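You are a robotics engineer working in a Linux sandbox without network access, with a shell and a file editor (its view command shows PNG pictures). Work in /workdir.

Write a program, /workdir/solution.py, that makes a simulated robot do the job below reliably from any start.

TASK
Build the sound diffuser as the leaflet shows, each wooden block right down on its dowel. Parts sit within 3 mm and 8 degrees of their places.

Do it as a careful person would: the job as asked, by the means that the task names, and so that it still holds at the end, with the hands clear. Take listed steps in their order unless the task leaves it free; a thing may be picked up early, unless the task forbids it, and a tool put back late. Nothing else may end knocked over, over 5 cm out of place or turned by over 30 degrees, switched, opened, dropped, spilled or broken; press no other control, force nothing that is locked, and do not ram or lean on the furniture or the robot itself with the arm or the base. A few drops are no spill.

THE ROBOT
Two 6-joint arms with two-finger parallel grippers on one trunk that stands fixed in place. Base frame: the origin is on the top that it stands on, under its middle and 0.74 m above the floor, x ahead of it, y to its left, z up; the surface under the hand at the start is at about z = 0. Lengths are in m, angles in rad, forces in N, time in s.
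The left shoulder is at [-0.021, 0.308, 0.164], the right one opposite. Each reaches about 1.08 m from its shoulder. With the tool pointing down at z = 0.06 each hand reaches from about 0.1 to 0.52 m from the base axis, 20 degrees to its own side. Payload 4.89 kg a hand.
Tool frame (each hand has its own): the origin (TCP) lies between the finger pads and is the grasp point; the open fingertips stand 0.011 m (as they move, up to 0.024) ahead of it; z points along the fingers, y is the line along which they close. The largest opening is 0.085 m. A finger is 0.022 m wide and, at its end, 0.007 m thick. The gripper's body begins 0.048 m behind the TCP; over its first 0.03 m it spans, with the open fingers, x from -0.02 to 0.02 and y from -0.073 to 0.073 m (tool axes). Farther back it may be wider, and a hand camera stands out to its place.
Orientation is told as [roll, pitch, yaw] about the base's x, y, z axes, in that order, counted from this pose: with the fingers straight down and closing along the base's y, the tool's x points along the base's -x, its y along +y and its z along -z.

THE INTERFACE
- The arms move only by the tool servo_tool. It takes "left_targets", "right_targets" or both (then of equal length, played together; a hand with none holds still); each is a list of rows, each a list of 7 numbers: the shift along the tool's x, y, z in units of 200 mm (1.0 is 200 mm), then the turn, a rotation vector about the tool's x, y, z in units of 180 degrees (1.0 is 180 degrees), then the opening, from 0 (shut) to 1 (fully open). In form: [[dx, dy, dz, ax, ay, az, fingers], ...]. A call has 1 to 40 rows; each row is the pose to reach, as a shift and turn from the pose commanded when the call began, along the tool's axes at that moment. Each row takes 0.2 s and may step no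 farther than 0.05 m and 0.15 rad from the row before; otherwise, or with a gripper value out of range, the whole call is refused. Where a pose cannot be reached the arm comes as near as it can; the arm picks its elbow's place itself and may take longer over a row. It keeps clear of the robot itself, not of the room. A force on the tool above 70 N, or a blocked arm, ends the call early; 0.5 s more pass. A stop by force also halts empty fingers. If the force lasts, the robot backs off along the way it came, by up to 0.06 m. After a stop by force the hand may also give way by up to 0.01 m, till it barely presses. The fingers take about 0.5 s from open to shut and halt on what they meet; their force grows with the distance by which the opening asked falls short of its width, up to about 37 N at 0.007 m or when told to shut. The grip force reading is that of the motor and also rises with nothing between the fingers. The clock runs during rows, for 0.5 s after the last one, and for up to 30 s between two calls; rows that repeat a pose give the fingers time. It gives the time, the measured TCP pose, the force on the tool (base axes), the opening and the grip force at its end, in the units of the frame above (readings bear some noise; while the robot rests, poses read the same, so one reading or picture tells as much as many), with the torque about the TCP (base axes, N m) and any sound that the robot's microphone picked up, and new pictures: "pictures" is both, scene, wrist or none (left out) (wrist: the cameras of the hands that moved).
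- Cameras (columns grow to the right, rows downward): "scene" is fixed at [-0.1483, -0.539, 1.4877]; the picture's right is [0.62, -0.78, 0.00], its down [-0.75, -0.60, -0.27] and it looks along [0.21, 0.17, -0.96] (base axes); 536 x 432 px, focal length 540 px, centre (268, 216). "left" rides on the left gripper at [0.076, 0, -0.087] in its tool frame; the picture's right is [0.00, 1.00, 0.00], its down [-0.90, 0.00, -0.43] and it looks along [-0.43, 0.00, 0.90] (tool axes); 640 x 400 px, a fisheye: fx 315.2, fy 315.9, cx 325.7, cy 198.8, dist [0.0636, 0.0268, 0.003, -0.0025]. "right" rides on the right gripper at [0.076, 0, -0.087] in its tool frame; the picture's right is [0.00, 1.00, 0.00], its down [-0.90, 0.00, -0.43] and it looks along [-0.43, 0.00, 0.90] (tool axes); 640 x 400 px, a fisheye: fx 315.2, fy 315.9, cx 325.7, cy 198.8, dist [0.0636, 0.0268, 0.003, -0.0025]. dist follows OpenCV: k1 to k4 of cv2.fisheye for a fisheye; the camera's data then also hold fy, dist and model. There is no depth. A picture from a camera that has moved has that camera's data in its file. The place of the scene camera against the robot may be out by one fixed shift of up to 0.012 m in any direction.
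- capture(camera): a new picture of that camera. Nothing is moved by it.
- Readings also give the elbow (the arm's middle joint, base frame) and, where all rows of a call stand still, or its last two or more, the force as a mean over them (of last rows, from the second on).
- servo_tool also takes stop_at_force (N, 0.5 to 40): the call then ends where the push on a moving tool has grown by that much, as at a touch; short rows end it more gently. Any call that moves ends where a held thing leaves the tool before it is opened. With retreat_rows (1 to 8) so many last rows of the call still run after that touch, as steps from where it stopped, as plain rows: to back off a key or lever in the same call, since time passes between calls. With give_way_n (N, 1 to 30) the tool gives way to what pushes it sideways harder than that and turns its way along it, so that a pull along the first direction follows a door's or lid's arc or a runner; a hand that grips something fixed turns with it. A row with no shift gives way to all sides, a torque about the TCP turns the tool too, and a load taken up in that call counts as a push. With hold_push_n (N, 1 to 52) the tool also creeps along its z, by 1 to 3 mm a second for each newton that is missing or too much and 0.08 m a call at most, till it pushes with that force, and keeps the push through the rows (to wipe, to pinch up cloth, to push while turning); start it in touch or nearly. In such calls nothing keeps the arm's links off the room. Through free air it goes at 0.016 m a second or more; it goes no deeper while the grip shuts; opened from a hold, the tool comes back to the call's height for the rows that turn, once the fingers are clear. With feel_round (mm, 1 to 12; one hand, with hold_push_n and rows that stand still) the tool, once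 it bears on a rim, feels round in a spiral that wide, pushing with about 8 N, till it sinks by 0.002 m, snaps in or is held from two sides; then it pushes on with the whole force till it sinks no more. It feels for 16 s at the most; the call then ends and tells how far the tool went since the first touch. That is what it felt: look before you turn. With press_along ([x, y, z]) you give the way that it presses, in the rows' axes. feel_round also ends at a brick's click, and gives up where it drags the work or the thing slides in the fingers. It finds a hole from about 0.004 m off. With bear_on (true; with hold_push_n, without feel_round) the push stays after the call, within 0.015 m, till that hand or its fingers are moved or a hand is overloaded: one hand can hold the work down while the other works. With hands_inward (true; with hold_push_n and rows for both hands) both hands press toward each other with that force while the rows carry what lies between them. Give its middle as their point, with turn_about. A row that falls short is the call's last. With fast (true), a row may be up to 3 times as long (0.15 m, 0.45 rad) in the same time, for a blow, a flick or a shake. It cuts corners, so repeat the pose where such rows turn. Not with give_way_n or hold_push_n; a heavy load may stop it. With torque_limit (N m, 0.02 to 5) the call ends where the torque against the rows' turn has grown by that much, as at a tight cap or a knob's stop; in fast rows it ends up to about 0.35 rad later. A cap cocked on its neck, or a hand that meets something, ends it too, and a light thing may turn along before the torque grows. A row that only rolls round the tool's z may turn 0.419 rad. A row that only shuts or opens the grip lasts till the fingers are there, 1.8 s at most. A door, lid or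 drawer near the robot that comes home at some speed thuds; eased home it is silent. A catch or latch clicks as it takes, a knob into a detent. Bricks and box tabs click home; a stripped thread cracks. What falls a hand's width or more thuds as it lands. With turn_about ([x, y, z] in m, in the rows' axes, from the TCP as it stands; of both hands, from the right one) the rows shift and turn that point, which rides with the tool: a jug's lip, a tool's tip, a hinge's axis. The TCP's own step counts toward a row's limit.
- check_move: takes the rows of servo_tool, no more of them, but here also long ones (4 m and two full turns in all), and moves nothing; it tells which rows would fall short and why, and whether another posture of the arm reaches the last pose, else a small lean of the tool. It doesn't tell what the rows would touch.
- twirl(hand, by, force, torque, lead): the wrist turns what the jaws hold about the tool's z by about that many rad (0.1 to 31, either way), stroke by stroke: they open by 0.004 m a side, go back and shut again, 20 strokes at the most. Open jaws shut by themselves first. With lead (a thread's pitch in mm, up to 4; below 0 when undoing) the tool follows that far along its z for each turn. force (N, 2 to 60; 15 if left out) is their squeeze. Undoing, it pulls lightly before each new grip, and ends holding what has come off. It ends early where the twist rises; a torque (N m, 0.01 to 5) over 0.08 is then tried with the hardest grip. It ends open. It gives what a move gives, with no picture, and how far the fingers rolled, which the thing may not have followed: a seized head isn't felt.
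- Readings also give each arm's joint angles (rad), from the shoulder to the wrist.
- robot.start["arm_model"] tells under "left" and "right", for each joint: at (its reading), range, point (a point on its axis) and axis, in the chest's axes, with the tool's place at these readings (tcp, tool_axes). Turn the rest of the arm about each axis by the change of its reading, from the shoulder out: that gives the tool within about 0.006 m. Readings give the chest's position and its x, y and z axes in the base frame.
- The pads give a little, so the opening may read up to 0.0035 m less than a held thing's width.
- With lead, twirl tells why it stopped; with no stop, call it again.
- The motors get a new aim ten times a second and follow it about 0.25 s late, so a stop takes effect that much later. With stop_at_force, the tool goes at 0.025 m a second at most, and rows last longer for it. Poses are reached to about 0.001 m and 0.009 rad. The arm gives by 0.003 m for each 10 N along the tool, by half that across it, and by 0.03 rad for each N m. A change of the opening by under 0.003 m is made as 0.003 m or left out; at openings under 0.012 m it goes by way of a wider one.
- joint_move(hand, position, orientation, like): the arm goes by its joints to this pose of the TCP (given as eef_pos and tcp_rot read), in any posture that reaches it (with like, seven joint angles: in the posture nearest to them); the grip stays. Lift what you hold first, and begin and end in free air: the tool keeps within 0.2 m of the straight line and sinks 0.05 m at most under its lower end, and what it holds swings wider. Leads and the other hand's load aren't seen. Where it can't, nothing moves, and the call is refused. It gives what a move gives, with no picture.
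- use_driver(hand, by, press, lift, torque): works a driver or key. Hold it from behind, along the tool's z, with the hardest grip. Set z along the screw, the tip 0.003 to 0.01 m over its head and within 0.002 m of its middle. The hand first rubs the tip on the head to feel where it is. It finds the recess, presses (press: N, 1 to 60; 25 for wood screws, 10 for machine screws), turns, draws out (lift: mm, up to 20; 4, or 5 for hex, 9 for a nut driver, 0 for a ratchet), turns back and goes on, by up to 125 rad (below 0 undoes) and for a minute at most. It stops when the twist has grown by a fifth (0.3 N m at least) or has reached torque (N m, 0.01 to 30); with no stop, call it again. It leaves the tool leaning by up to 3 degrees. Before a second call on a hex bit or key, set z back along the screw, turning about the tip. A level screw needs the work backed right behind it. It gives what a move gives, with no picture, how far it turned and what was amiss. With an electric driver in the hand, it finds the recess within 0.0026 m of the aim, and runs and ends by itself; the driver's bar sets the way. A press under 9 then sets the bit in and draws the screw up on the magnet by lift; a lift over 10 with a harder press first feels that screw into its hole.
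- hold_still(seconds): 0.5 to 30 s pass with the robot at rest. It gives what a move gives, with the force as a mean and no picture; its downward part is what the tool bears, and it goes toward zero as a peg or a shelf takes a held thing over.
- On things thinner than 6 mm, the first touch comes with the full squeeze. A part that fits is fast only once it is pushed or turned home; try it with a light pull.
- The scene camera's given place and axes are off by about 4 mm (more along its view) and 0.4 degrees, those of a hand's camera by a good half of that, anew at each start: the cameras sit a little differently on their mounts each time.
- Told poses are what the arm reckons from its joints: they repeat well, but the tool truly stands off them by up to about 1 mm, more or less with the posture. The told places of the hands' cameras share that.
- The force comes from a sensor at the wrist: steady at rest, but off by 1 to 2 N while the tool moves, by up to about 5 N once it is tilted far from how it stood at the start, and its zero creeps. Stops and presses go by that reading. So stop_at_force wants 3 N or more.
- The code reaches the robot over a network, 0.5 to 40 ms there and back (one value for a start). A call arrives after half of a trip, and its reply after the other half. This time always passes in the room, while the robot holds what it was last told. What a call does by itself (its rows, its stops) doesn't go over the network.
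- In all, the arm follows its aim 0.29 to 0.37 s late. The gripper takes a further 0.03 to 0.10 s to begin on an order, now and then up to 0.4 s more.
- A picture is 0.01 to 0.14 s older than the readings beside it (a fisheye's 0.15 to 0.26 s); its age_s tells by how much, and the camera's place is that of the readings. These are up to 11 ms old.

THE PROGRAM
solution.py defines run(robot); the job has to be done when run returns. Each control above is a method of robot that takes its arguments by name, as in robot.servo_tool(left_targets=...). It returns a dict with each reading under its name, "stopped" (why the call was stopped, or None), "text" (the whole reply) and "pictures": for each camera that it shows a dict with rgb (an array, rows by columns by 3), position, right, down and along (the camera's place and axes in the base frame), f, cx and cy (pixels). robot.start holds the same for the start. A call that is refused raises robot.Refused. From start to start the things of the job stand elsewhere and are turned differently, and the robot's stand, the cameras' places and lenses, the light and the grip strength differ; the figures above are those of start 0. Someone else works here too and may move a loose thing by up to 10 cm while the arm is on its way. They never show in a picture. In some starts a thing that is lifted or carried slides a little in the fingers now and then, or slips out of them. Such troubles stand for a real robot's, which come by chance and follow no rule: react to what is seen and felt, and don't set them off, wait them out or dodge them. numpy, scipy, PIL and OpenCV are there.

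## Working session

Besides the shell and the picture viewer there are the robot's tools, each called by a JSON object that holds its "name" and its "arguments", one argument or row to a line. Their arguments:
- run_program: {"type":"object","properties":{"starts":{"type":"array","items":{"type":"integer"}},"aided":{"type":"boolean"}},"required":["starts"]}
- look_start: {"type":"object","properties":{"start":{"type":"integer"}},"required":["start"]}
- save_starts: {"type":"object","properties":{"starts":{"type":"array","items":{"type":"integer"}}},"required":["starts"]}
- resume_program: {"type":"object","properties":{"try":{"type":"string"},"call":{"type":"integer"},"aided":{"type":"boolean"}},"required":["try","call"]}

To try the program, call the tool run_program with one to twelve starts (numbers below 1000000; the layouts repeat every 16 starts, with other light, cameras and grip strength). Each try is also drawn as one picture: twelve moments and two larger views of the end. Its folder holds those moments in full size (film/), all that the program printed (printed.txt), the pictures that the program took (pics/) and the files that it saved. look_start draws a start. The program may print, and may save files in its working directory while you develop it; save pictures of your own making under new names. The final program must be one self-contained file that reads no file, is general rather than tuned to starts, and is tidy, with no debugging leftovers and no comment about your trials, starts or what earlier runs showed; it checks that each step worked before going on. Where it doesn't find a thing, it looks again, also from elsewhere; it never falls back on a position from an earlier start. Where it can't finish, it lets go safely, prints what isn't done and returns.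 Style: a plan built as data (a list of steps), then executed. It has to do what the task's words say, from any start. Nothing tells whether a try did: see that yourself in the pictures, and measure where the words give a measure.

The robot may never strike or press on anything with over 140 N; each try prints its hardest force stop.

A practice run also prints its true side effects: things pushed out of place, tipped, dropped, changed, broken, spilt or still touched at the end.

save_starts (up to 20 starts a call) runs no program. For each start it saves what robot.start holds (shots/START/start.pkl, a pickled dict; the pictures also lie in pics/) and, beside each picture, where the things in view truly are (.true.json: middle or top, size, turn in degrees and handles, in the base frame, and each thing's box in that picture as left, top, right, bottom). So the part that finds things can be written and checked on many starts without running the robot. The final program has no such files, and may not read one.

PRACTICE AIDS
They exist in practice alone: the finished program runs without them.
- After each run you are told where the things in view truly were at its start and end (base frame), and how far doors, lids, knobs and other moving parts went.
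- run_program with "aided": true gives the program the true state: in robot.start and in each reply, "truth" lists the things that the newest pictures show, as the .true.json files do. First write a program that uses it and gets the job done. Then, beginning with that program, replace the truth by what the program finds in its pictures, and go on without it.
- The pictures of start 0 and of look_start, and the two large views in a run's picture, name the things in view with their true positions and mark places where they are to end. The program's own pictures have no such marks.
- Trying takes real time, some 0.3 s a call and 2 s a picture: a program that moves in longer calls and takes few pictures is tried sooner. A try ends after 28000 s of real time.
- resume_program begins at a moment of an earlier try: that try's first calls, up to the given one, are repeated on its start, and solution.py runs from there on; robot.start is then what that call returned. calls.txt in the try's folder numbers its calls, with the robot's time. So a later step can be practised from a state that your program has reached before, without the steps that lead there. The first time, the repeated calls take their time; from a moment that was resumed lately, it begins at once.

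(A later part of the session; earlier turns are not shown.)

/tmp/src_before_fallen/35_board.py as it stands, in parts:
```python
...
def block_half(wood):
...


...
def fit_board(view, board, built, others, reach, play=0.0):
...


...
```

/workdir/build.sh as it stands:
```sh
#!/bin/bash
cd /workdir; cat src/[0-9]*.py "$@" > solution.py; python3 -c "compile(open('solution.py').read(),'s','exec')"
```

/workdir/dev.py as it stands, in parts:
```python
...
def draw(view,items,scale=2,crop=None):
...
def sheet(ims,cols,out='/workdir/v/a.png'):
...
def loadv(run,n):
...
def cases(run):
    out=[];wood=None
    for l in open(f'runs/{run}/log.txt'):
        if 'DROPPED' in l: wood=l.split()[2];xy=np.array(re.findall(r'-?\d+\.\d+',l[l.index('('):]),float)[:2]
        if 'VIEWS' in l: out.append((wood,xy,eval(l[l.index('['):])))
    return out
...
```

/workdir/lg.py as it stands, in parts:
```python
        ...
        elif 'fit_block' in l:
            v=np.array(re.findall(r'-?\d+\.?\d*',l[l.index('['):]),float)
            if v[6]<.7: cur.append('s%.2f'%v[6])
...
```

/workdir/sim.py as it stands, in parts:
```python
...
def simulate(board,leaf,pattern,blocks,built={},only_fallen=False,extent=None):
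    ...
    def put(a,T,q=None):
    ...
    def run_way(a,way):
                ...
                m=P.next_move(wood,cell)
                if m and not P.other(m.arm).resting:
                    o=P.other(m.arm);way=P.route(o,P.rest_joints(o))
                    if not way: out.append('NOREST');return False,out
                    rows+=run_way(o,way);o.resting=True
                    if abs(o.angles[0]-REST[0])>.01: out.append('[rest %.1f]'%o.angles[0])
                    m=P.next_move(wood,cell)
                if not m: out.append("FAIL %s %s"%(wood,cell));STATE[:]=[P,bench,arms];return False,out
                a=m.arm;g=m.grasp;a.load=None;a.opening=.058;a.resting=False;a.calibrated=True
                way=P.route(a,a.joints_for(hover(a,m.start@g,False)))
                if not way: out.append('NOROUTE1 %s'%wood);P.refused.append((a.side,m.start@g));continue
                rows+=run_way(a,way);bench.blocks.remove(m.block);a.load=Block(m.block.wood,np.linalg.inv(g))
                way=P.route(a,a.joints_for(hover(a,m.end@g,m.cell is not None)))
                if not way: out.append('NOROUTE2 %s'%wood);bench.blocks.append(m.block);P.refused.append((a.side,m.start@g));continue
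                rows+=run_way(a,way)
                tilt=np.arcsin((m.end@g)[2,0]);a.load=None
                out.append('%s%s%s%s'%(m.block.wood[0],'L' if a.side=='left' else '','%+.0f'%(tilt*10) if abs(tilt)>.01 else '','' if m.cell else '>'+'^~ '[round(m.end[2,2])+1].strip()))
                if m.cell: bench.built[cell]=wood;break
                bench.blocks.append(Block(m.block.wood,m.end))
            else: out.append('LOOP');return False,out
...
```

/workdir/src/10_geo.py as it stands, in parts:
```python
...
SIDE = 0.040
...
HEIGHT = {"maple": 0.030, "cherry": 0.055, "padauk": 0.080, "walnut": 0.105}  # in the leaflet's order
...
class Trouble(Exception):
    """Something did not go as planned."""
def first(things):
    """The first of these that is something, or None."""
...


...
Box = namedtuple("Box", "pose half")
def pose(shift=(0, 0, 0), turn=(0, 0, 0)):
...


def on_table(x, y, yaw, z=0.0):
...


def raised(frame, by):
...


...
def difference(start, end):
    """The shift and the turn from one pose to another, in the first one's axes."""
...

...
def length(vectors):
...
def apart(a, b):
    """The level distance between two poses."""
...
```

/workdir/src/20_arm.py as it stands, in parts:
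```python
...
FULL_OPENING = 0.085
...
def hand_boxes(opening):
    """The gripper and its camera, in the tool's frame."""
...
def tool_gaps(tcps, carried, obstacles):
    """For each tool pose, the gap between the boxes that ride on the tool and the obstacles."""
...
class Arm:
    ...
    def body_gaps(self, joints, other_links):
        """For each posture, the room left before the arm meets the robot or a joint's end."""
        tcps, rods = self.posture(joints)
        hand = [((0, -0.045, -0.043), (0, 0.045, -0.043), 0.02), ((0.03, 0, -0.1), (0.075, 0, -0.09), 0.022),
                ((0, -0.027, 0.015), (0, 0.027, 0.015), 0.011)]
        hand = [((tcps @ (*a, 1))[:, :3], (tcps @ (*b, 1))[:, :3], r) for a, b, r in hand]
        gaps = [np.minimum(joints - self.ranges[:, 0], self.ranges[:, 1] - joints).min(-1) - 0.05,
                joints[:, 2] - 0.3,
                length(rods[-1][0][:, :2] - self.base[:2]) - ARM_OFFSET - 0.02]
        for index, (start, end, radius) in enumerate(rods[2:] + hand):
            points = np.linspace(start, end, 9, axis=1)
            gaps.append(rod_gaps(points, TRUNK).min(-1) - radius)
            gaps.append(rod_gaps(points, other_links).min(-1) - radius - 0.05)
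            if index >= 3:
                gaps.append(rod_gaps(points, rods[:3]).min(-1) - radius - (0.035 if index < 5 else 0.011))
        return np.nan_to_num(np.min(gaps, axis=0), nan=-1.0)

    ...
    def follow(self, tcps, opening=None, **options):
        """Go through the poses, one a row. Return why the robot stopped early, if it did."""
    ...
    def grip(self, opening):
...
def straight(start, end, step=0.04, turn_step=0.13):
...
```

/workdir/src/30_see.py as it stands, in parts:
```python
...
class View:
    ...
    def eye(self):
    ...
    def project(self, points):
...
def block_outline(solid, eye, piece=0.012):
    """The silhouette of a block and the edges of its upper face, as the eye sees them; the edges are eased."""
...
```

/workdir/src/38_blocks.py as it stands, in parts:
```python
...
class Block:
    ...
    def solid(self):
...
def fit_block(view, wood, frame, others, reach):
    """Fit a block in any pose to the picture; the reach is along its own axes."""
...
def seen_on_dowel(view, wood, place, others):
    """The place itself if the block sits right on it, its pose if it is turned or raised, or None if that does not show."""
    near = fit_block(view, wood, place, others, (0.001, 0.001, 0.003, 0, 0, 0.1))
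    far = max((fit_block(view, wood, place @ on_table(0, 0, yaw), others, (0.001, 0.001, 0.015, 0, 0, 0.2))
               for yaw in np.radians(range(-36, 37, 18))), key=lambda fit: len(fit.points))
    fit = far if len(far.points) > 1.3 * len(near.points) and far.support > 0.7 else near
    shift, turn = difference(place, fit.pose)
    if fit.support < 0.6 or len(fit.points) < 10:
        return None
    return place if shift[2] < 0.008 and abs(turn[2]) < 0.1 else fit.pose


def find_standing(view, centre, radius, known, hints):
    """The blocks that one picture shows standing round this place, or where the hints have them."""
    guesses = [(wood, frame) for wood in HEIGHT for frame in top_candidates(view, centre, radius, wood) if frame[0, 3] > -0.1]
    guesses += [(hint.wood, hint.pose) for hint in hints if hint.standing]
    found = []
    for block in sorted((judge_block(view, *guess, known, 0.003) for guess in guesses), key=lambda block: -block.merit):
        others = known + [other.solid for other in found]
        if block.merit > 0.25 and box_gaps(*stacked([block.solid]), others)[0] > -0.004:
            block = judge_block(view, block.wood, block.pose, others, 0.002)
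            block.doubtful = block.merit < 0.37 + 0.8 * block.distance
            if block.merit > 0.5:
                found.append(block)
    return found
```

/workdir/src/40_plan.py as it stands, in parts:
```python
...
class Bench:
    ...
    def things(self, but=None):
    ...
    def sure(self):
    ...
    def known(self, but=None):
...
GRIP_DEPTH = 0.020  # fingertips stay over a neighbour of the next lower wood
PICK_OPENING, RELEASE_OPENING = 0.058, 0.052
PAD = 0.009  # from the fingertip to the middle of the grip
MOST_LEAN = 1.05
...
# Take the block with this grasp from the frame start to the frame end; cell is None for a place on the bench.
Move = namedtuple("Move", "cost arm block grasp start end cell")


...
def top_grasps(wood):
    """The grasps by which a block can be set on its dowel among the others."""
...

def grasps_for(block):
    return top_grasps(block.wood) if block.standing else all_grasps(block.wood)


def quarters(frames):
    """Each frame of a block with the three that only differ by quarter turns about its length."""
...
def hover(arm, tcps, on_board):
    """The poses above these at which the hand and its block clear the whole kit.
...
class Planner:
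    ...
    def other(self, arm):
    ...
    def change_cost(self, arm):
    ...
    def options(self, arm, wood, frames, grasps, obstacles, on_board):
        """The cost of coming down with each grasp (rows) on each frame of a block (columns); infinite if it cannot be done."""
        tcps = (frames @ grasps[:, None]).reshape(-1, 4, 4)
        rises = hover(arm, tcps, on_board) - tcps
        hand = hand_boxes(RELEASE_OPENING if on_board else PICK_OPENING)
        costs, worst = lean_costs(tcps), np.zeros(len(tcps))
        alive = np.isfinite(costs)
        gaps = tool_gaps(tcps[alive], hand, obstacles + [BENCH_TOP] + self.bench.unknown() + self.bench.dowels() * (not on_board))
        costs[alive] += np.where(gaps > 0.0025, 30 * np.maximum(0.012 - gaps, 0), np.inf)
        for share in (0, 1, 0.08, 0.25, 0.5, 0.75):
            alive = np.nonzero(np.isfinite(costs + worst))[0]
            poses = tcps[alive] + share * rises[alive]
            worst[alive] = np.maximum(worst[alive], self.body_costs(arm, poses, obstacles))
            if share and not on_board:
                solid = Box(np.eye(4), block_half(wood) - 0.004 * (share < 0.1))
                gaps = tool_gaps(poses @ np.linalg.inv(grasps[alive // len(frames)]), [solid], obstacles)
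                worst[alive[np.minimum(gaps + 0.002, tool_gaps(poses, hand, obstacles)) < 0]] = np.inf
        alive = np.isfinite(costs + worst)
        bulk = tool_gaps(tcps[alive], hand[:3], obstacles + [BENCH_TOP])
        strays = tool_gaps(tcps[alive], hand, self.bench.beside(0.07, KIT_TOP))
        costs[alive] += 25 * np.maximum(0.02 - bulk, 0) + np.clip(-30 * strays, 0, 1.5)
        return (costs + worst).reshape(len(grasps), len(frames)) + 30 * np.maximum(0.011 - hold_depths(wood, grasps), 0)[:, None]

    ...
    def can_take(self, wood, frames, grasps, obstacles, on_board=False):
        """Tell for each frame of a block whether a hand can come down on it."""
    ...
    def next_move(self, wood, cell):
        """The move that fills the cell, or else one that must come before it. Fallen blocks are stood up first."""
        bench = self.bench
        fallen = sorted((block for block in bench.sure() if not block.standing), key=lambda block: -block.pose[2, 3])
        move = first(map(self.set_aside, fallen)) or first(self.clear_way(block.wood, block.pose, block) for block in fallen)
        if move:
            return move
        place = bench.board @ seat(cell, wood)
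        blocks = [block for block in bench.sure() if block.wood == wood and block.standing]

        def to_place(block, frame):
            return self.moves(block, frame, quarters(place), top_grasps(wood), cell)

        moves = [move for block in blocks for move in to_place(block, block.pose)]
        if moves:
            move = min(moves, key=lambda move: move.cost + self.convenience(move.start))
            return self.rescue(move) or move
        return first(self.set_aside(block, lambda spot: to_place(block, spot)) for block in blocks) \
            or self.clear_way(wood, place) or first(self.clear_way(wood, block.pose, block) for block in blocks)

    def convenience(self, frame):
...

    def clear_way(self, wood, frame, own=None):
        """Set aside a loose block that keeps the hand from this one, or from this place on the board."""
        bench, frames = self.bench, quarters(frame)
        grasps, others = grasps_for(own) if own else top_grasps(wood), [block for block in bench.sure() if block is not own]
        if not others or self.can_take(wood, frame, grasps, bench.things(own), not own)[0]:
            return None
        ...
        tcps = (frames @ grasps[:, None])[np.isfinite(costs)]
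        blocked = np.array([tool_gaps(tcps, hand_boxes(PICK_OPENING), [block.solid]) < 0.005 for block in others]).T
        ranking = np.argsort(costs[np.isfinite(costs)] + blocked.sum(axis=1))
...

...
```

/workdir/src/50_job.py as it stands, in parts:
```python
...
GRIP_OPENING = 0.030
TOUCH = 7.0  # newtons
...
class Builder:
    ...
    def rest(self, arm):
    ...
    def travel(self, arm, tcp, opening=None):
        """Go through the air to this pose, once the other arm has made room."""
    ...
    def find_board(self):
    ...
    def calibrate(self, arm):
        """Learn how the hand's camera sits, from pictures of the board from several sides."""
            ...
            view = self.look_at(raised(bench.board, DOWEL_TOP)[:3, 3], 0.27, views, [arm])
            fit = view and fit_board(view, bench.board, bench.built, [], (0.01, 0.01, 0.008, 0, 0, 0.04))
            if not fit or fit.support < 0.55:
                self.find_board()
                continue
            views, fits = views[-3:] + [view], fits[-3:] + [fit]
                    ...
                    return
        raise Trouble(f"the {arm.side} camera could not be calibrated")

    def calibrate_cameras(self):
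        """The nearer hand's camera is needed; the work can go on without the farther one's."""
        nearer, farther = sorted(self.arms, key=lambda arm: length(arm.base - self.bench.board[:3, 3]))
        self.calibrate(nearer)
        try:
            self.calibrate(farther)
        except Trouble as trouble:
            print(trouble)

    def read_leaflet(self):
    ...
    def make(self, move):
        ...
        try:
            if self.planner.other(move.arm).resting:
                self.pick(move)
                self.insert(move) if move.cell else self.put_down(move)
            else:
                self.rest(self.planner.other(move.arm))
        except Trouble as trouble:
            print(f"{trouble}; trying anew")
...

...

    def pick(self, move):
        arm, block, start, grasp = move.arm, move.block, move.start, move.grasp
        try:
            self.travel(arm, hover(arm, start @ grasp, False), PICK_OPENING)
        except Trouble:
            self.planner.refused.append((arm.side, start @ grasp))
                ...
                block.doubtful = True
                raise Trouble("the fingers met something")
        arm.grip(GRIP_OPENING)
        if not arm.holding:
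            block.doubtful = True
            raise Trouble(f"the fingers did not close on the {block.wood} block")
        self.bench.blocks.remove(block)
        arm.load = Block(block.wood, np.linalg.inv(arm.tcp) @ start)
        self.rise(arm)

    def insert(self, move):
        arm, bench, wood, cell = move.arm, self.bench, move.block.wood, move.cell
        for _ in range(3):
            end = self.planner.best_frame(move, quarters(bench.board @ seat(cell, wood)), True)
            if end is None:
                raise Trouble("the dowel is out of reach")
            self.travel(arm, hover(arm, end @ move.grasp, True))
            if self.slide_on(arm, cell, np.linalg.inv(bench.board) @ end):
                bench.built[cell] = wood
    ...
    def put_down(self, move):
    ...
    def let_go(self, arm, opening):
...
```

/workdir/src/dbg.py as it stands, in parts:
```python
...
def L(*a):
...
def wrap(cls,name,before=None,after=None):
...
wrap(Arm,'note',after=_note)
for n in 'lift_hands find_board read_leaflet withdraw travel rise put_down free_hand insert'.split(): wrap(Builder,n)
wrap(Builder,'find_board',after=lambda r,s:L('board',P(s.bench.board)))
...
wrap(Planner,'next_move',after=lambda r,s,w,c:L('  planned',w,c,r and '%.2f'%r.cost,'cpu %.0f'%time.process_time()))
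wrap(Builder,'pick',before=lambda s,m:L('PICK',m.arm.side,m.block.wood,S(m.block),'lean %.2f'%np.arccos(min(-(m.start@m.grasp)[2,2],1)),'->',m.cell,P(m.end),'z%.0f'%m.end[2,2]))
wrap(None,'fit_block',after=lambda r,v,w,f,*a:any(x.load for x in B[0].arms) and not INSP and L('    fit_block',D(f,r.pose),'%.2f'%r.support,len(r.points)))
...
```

```bash
cd /workdir; cp -r src /tmp/src_before_drag; python3 - <<'E'
s=open('src/20_arm.py').read()
s=s.replace("""                ((0, -0.027, 0.015), (0, 0.027, 0.015), 0.011)]
""","""                *[((0, y, -0.02), (0, y, 0.018), 0.021) for y in (-0.033, 0.033)]]
""")
open('src/20_arm.py','w').write(s)

s=open('src/40_plan.py').read()
s=s.replace("PICK_OPENING, RELEASE_OPENING = 0.058, 0.052\n","PICK_OPENING, RELEASE_OPENING = 0.058, 0.052\n")
s=s.replace('''Move = namedtuple("Move", "cost arm block grasp start end cell")
''','''Move = namedtuple("Move", "cost arm block grasp start end cell dragged", defaults=(None, False))
''')
s=s.replace('''def grasps_for(block):
''','''def pinches(block):
    """Grasps from any side that pay no heed to the block's faces; they are only good for dragging it."""
    top = block.pose[2, 3] + abs(block.pose[2, :3]) @ block.solid.half
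    tcps = [on_table(*block.pose[:2, 3], yaw, top - HEIGHT["maple"] / 2) @ top_grasps("maple")[::2] for yaw in np.radians(range(0, 360, 15))]
    grasps = np.linalg.inv(block.pose) @ np.concatenate(tcps)
    return grasps[openings(block.wood, grasps) < FULL_OPENING - 0.005]


def openings(wood, grasps):
    """How wide the fingers open for each grasp."""
    return 2 * abs(grasps[..., :3, 1]) @ block_half(wood) + PICK_OPENING - SIDE


def grasps_for(block):
''')
s=s.replace("""        hand = hand_boxes(RELEASE_OPENING if on_board else PICK_OPENING)
""","""        hand = hand_boxes(RELEASE_OPENING if on_board else openings(wood, grasps).max(initial=PICK_OPENING))
""")
s=s.replace('''        move = first(map(self.set_aside, fallen)) or first(self.clear_way(block.wood, block.pose, block) for block in fallen)
''','''        move = first(map(self.set_aside, fallen)) or first(map(self.free, fallen))
''')
s=s.replace('''            or self.clear_way(wood, place) or first(self.clear_way(wood, block.pose, block) for block in blocks)
''','''            or self.clear_way(wood, place, top_grasps(wood)) or first(map(self.free, blocks))
''')
a=s.index("    def clear_way(");b=s.index("        if not others or self.can_take")
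s=s[:a]+'''    def free(self, block):
        """A move that helps to get at a block that no hand can take where it is."""
        wood, frame, grasps = block.wood, block.pose, grasps_for(block)
        if self.can_take(wood, frame, grasps, self.bench.things(block))[0]:
            return None
        return self.clear_way(wood, frame, grasps, block) or self.drag(block) or self.clear_way(wood, frame, pinches(block), block)

    def drag(self, block):
        """A move that drags the block a little way, to where it can be taken."""
        wood, grasps, obstacles = block.wood, pinches(block), self.bench.things(block)
        shifts = [distance * np.array([np.cos(way), np.sin(way), 0]) for distance in (0.05, 0.08) for way in np.radians(range(0, 360, 30))]
        ways = np.array([[pose(share * shift) @ block.pose for share in (0, 0.25, 0.5, 0.75, 1)] for shift in shifts])
        room = tool_gaps(ways[:, 2:].reshape(-1, 4, 4), [Box(np.eye(4), block.solid.half)], obstacles).reshape(len(ways), -1).min(axis=1)
        ways = ways[(room > 0.004) & self.can_take(wood, ways[:, -1], grasps_for(block), obstacles)]
        moves = []
        for arm, way in product(self.arms, ways):
            costs = self.options(arm, wood, way, grasps, obstacles, False).sum(axis=1)
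            if np.isfinite(costs).any():
                moves.append(Move(costs.min() + self.change_cost(arm), arm, block, grasps[costs.argmin()], way[0], way[-1], dragged=True))
        return min(moves, key=lambda move: move.cost, default=None)

    def clear_way(self, wood, frame, grasps, own=None):
        """Set aside a loose block that keeps these grasps from the own one, or from a place on the board."""
        bench, frames = self.bench, quarters(frame)
        others = [block for block in bench.sure() if block is not own]
'''+s[b:]
s=s.replace("tool_gaps(tcps, hand_boxes(PICK_OPENING), [block.solid]) < 0.005","tool_gaps(tcps, hand_boxes(openings(wood, grasps).max()), [block.solid]) < 0.005")
open('src/40_plan.py','w').write(s)

s=open('src/50_job.py').read()
s=s.replace('''            if self.planner.other(move.arm).resting:
                self.pick(move)
                self.insert(move) if move.cell else self.put_down(move)
            else:
                self.rest(self.planner.other(move.arm))
''','''            if not self.planner.other(move.arm).resting:
                self.rest(self.planner.other(move.arm))
            elif move.dragged:
                self.drag(move)
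            else:
                self.pick(move)
                self.insert(move) if move.cell else self.put_down(move)
''')
s=s.replace('''    def pick(self, move):
        arm, block, start, grasp = move.arm, move.block, move.start, move.grasp
        try:
            self.travel(arm, hover(arm, start @ grasp, False), PICK_OPENING)
''','''    def reach_for(self, move):
        """Bring the open fingers round the block, looking at it on the way. Return its frame."""
        arm, block, start, grasp = move.arm, move.block, move.start, move.grasp
        try:
            self.travel(arm, hover(arm, start @ grasp, False), openings(block.wood, grasp))
''')
s=s.replace('''                raise Trouble("the fingers met something")
        arm.grip(GRIP_OPENING)
''','''                raise Trouble("the fingers met something")
        return start

    def drag(self, move):
        """Pinch the block and draw it along, just off the bench. Where it ends up is looked at afterwards."""
        self.reach_for(move)
        arm, shift, opening = move.arm, pose(move.end[:3, 3] - move.start[:3, 3]), move.arm.opening
        move.block.pose, move.block.doubtful, start = move.end, True, arm.aim
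        arm.grip(GRIP_OPENING)
        arm.follow(straight(raised(start, 0.003), raised(shift @ start, 0.003), 0.005) + [shift @ start], stop_at_force=TOUCH)
        arm.perch = hover(arm, arm.aim, False)
        self.let_go(arm, opening)

    def pick(self, move):
        arm, block, start = move.arm, move.block, self.reach_for(move)
        arm.grip(GRIP_OPENING)
''')
open('src/50_job.py','w').write(s)

s=open('src/dbg.py').read()
s=s.replace("wrap(Builder,'pick',before=lambda s,m:L('PICK',","wrap(Builder,'reach_for',before=lambda s,m:L('PICK',").replace("'z%.0f'%m.end[2,2]))","'z%.0f'%m.end[2,2],'DRAG'*m.dragged))")
s=s.replace("'lift_hands find_board","'pick drag lift_hands find_board")
open('src/dbg.py','w').write(s)
s=open('sim.py').read()
s=s.replace("a.opening=.058;","a.opening=openings(m.block.wood,g);").replace("                rows+=run_way(a,way);bench.blocks.remove(m.block);a.load","                if m.dragged: rows+=run_way(a,way);m.block.pose=m.end;out.append('DRAG%s%.0f'%(m.block.wood[0],1e2*apart(m.start,m.end)));put(a,hover(a,m.end@g,False));continue\n                rows+=run_way(a,way);bench.blocks.remove(m.block);a.load")
open('sim.py','w').write(s)
E
./build.sh src/dbg.py; time ./simall.sh
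```

```text
0 m m m m-2 m+4 c c-2 c c-2 c-4 p p p p p w w w w w-2 rows 975 t 41
1 m m m-4 m-2 c-6> m+8> m c c c c cL pL p p p p+2 w w w w w rows 1260 t 46
2 m m-2 m-2 p> m+2 p> p-2> m-4 c-6 c-4 c c c-2 p p-2 p p p w w w-2 w-8 w-6 rows 992 t 59
3 m m-2 m-4 m-4 DRAGm8 m-4 c-6 c-2 c c-2 c-4 p-2 p p-2 p w-6> p-2 w-6 w+4 w-10> w w w-8 rows 992 t 54
4 m-2 m-2 m m mL c c-2 c c c-4 p p p-2 p p w w w w w rows 1078 t 49
5 m m-2 m m-2 m-2 c c-2 c c-4 c-2 p p p-4 p p-2 w-4 w-4 w-4 w w-8 rows 1126 t 46
6 m m m-2 mL m+4 c c-2 c c-4 c+6 p p p p p-2 w w w w w rows 989 t 56
7 m m m m m+4 c c-4 c c c-6 p p p p p w w w w w rows 905 t 45
8 m m m+4 m-2 m-2 c c c c-2 c-4 p p p p p-2 w w-4 w-8 w-2 w rows 890 t 38
9 mL m-2 m-2 m+6 c-2> m-4 c c c c c-6 p p p p p w w w w w rows 1233 t 46
10 m m m-2 c-2> m-4 m+4 c c c c c> c-4 p p p p p> p-4 w-2 w-2 w-4 w-2 w rows 1198 t 56
11 m m m+2 m-4 p> p> c-2> m-4 c-2 c c c w> c-2 p p p p w> p-2 w-2 w w w+8 w-10> w rows 1170 t 66
12 m+2 m m-2 mL c-2> m-2> m-4 c c c c c-4 p-2> w> p-4 p p p [rest 0.1] pL wL wL wL w-6 w-8 rows 1488 t 67
13 m m+6 m m-2 m+2 c c c c-2 c-4 p p p p p w w w w w-2 rows 891 t 51
14 m m-2 m-2 mL cL> mL-2 cL cL cL cL c-2 p p p p p w w w w w rows 1134 t 53
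15 m m m-2 m-6 m-2 c c-4 c c-2 c-2 p p p p p-2 w-4 w-4 w-2 w-2 w rows 1049 t 40
real	6m57.448s
user	11m59.080s
sys	0m2.516s
```

```bash
cd /workdir; head -48 runs/015_start37/log.txt | cut -c1-170; grep -h -A8 ASKEW runs/015_start3[678]/log.txt | grep "ASKEW\|seat" | cut -c1-200
```

```text
  10.7   view 0 left (0.2447 -0.2697 0.3413 y179.8) cpu 1
  10.7     fit_board [0.0 0.0 0.0 mm 0 0 0 mrad] 0.00 0
  10.7     fit_board [-2.9 2.1 0.0 mm 0 0 3 mrad] 0.26 17
  30.2   view 1 right (0.1897 -0.4243 0.4777 y-120.0) cpu 1
  37.1   view 2 right (0.4745 -0.0310 0.3414 y-0.1) cpu 2
  37.1     fit_board [-1.0 0.2 0.0 mm 0 0 9 mrad] 0.93 81
  37.1     fit_board [-0.7 1.8 0.0 mm 0 0 12 mrad] 0.22 35
  37.1     fit_board [-1.6 0.1 0.0 mm 0 0 9 mrad] 0.94 82
  37.1     fit_board [-0.0 1.8 0.0 mm 0 0 17 mrad] 0.21 33
  37.1     fit_board [-1.1 -0.6 0.0 mm 0 0 11 mrad] 0.94 82
  37.1     fit_board [-1.0 2.4 0.0 mm 0 0 18 mrad] 0.23 36
  37.1 board (0.2990 -0.4222 0.0000 y101.2)
  42.9   view 3 right (0.2713 -0.3723 0.1850 y-59.7) cpu 2
  42.9     fit_board [-5.7 -0.9 -0.8 mm 0 0 -4 mrad] 0.95 148
  54.6   view 4 right (0.3178 -0.3880 0.1909 y60.0) cpu 3
  54.6     fit_board [-3.4 6.7 -1.0 mm 0 0 -4 mrad] 0.93 149
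  62.9   view 5 right (0.3073 -0.4176 0.1962 y-150.2) cpu 3
  62.9     fit_board [-1.1 2.3 -0.6 mm 0 0 -5 mrad] 0.35 55
  66.0   view 6 right (0.2868 -0.4497 0.3411 y-150.2) cpu 3
  66.0     fit_board [0.6 0.3 0.0 mm 0 0 -1 mrad] 0.96 154
  66.0     fit_board [1.6 -2.2 0.0 mm 0 0 -28 mrad] 0.21 28
  66.0     fit_board [0.2 0.0 0.0 mm 0 0 2 mrad] 0.96 154
  66.0     fit_board [-1.9 -1.7 0.0 mm 0 0 -3 mrad] 0.27 37
  66.0     fit_board [0.4 -0.7 0.0 mm 0 0 1 mrad] 0.96 154
  66.0     fit_board [-1.9 -0.9 0.0 mm 0 0 -4 mrad] 0.26 35
  66.0 board (0.2992 -0.4342 0.0000 y101.0)
  69.5   view 7 right (0.3033 -0.4261 0.1956 y-120.0) cpu 4
  69.5     fit_board [1.9 -2.1 -0.7 mm 0 0 -1 mrad] 0.94 148
  73.8   view 8 right (0.3197 -0.4685 0.1901 y-60.1) cpu 4
  73.8     fit_board [6.1 -3.1 -0.3 mm 0 0 0 mrad] 0.92 145
  73.8    miss 0.26 ['0.95', '0.93', '0.94', '0.92']
  73.8     fit_board [-0.0 0.2 0.0 mm 0 0 -0 mrad] 0.94 147
  73.8     fit_board [0.1 -0.0 0.0 mm 0 0 0 mrad] 0.94 149
  73.8     fit_board [0.0 -0.2 0.0 mm 0 0 -1 mrad] 0.94 147
  73.8     fit_board [-0.2 0.0 0.0 mm 0 0 0 mrad] 0.92 146
  73.8    miss 0.25 ['0.94', '0.94', '0.94', '0.92']
  73.8 cal right [3.3 1.6 -0.5 mm 4 4 0 mrad] (0.2969 -0.4293 0.0000 y101.0)
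  77.1   view 9 right (0.3073 -0.4624 0.3418 y-59.8) cpu 4
  77.1     fit_board [0.2 0.1 0.0 mm 0 0 -1 mrad] 0.98 157
  77.1     fit_board [-0.6 -1.0 0.0 mm 0 0 2 mrad] 0.22 35
  77.1     fit_board [-0.3 -0.3 0.0 mm 0 0 1 mrad] 0.97 156
  77.1     fit_board [-0.5 -0.6 0.0 mm 0 0 5 mrad] 0.23 37
  77.1     fit_board [-0.1 -1.1 0.0 mm 0 0 -0 mrad] 0.98 157
  77.1     fit_board [-0.2 0.2 0.0 mm 0 0 7 mrad] 0.23 37
  77.1 board (0.2973 -0.4295 0.0000 y100.9)
  79.7   view 10 right (0.3073 -0.4624 0.3418 y-59.8) cpu 5
  79.7     fit_board [0.2 0.1 0.0 mm 0 0 -2 mrad] 0.97 156
  79.7     fit_board [-0.6 -1.0 0.0 mm 0 0 3 mrad] 0.25 40
1109.8    ASKEW padauk (0.3771 -0.2294 0.0580 y-82.8) [-2.9 -0.5 -12.7 mm 0 0 -596 mrad]
1126.6    seat 20 waiting set()
1202.4    ASKEW walnut (0.2882 -0.4747 0.0705 y102.4) [-0.1 -0.3 1.7 mm 0 0 152 mrad]
1212.6    seat [(3, 0)] waiting set()
 951.1    ASKEW cherry (0.1994 -0.0677 0.0455 y-85.5) [-0.1 0.4 16.7 mm 0 0 584 mrad]
 966.3    seat [(3, 0)] waiting set()
1018.3    ASKEW walnut (0.2790 -0.0193 0.0705 y-85.5) [0.2 -0.9 1.1 mm 0 0 140 mrad]
1024.2    seat 20 waiting set()
```

```bash
cd /workdir; for s in 36 37 38; do grep -B4 ASKEW runs/015_start$s/log.txt | grep "view" | cut -c1-60; done; cat > t42.py <<'E'
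exec(open('dev.py').read())
ims=[]
for run in ('015_start36','015_start37','015_start38'):
    n=None
    for l in open(f'runs/{run}/log.txt'):
        if ' view ' in l: n=int(l.split()[2])
        if 'ASKEW' in l:
            v,b=loadv(run,n);x=np.array(re.findall(r'-?\d+\.?\d*',l[l.index('('):]),float);w=l.split()[2]
            p=on_table(x[0],x[1],np.radians(x[3]),x[2]);r=p@pose(x[4:7]/1e3,x[7:10]/1e3);u=v.project(p[:3,3]+[0,0,HEIGHT[w]/2]).astype(int)
            o=[s for s in b.known() if apart(s.pose,p)>.005]
            near=fit_block(v,w,p,o,(0.001, 0.001, 0.003, 0, 0, 0.1));far=fit_block(v,w,r,o,(0.001, 0.001, 0.001, 0, 0, 0.01))
            print(run,n,'near %.2f %d'%(near.support,len(near.points)),difference(p,near.pose)[1][2].round(2),'far %.2f %d'%(far.support,len(far.points)))
            ims.append(draw(v,[(block_outline(Box(p,block_half(w)),v.eye)[:,::2],'cyan'),(far.pixels,'red'),(near.pixels,'lime')],3,(u[0]-90,u[1]-70,u[0]+90,u[1]+70)))
sheet(ims,2)
E
python3 t42.py
```

```text
1100.3   view 114 right (0.3547 -0.3694 0.2135 y120.0) cpu 9
1109.8   view 115 right (0.3214 -0.2156 0.1902 y-90.0) cpu 9
1202.4   view 127 right (0.3542 -0.3746 0.2672 y11.7) cpu 10
 951.1   view 109 right (0.2019 -0.1098 0.2685 y-85.7) cpu 9
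1010.5   view 117 right (0.2614 -0.0720 0.2237 y90.1) cpu 97
1018.3   view 118 right (0.2819 -0.1276 0.2233 y-150.2) cpu 
015_start36 115 near 1.00 7 0.01 far 0.68 13
015_start37 127 near 0.75 12 0.07 far 0.79 15
015_start38 109 near 0.89 8 -0.0 far 0.69 9
015_start38 118 near 1.00 9 -0.01 far 0.77 10
```

View /workdir/v/a.png

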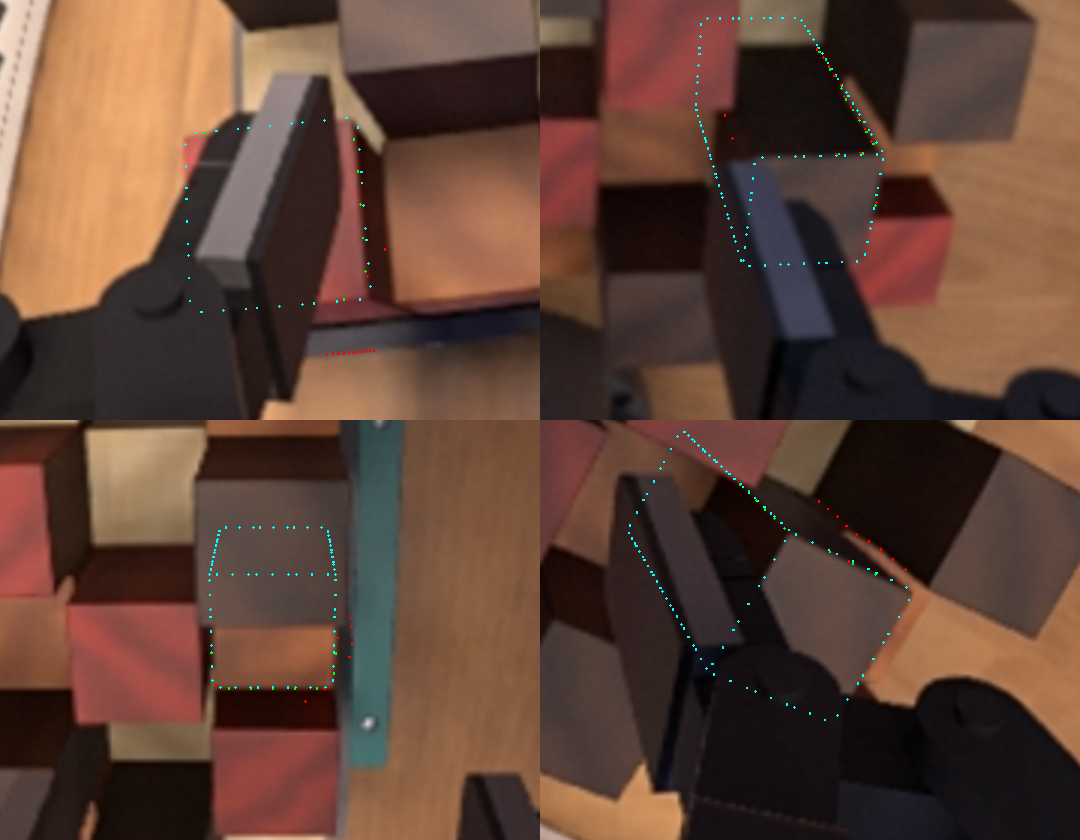

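```bash
cd /workdir; python3 - <<'E'
s=open('src/38_blocks.py').read()
a=s.index("    near = fit_block(view, wood, place, others, (0.001");b=s.index("def find_standing")
s=s[:a]+'''    fit = fit_block(view, wood, place, others, (0.001, 0.001, 0.003, 0, 0, 0.1))
    for yaw in np.radians((0, 18, -18, 36, -36)):
        if fit.support < 0.85:
            other = fit_block(view, wood, place @ on_table(0, 0, yaw), others, (0.001, 0.001, 0.015, 0, 0, 0.2))
            if other.support > 0.7 and len(other.points) > max(1.3 * len(fit.points), 15):
                fit = other
    shift, turn = difference(place, fit.pose)
    if shift[2] < 0.008 and abs(turn[2]) < 0.1:
        return place if fit.support > 0.6 and len(fit.points) > 9 else None
    return fit.pose if fit.support > 0.7 and len(fit.points) > 15 else None


'''+s[b:]
open('src/38_blocks.py','w').write(s)
s=open('src/50_job.py').read()
old=s[s.index("            fit = view and fit_board(view, bench.board, bench.built, [], (0.01"):s.index("                self.find_board()\n                continue")]
s=s.replace(old,'''            if not view:
                break
            fit = fit_board(view, bench.board, bench.built, [], (0.015, 0.015, 0.008, 0, 0, 0.04))
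            if fit.support < 0.55:
''')
s=s.replace('''        """The nearer hand's camera is needed; the work can go on without the farther one's."""
        nearer, farther = sorted(self.arms, key=lambda arm: length(arm.base - self.bench.board[:3, 3]))
        self.calibrate(nearer)
        try:
            self.calibrate(farther)
        except Trouble as trouble:
            print(trouble)
''','''        """The nearer hand's camera is needed; the work can go on without the farther one's."""
        arms = sorted(self.arms, key=lambda arm: length(arm.base - self.bench.board[:3, 3]))
        for arm in arms:
            self.calibrate(arm)
        if not arms[0].calibrated:
            raise Trouble(f"the {arms[0].side} camera could not be calibrated")
''')
s=s.replace('''                    return
        raise Trouble(f"the {arm.side} camera could not be calibrated")
''','''                    break
''')
open('src/50_job.py','w').write(s)
E
sed -n '/def calibrate(self/,/def read_leaflet/p' src/50_job.py; python3 t39.py;  (python3 t38.py 015_start36 015_start37 013_start17 > o0 &  python3 t38.py 015_start38 015_start33 013_start28 > o1; wait); cat o0 o1; grep -h "fit_board" runs/015*/log.txt | head -0; for s in 32 33 35 36 37 38; do awk '/ board /{c=1} /leaflet/{exit} c' runs/015_start$s/log.txt | grep -A1 " view " | grep "fit_board" | awk '{printf "%s ",$(NF-1)}'; echo; done
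```

```text
    def calibrate(self, arm):
        """Learn how the hand's camera sits, from pictures of the board from several sides."""
        bench, views, fits = self.bench, [], []
        for _ in range(9):
            view = self.look_at(raised(bench.board, DOWEL_TOP)[:3, 3], 0.27, views, [arm])
            if not view:
                break
            fit = fit_board(view, bench.board, bench.built, [], (0.015, 0.015, 0.008, 0, 0, 0.04))
            if fit.support < 0.55:
                self.find_board()
                continue
            views, fits = views[-3:] + [view], fits[-3:] + [fit]
            if len(views) == 4:
                board = on_table(*fits[0].pose[:2, 3], yaw_of(fits[0].pose))
                mount, board, _ = calibrate(views, fits, board)
                fits = [fit_board(view, board, bench.built, [], (0.002, 0.002, 0, 0, 0, 0.01)) for view in views]
                mount, board, miss = calibrate(views, fits, board)
                if miss < 0.4:
                    arm.mount, arm.calibrated, bench.board = mount, True, board
                    break

    def calibrate_cameras(self):
        """The nearer hand's camera is needed; the work can go on without the farther one's."""
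        arms = sorted(self.arms, key=lambda arm: length(arm.base - self.bench.board[:3, 3]))
        for arm in arms:
            self.calibrate(arm)
        if not arms[0].calibrated:
            raise Trouble(f"the {arms[0].side} camera could not be calibrated")

    def read_leaflet(self):
0 {'ok': 80, 'none': 22}
8 {'askew': 75, 'none': 27}
15 {'askew': 76, 'none': 26}
25 {'askew': 74, 'none': 28}
44 {'askew': 76, 'none': 26}
up14 {'askew': 76, 'none': 26}
015_start36 {'ok': 283, 'none': 108} new not ok [] {}
015_start37 {'ok': 205, 'none': 143, 'askew': 1} new not ok [] {((1, 2), 'w'): ['127:2/9']}
013_start17 {'ok': 68, 'noboard': 1, 'none': 25, 'askew': 10} new not ok [] {((1, 1), 'm'): ['66:2/8', '69:1/8', '72:0/10', '75:2/10', '78:1/10', '84:4/11', '87:5/11', '96:3/11', '99:2/10', '101:2/11']}
015_start38 {'ok': 280, 'none': 142} new not ok [] {}
015_start33 {'ok': 253, 'noboard': 3, 'none': 127} new not ok [] {}
013_start28 {'ok': 218, 'none': 124, 'noboard': 1} new not ok [] {}
0.86 0.96 0.94 0.88 0.90 0.94 0.97 0.84 
0.91 0.89 0.92 0.94 0.86 0.98 0.96 0.92 
0.94 0.98 0.96 0.89 0.93 0.90 0.95 0.93 
0.91 0.96 0.95 0.92 0.89 0.89 0.97 0.92 
0.95 0.93 0.35 0.96 0.94 0.92 0.98 0.97 0.97 0.97 0.97 0.97 0.99 0.97 0.97 
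0.83 0.90 0.90 0.94 0.86 0.96 0.99 0.89 
```

```bash
cd /workdir; ./build.sh src/dbg.py; cp -r src /tmp/src_r018; (OMP_NUM_THREADS=1 nohup nice python3 simf.py 0 120 > of0 2>&1 &) ; sleep 5
```

```text
(no output)
```

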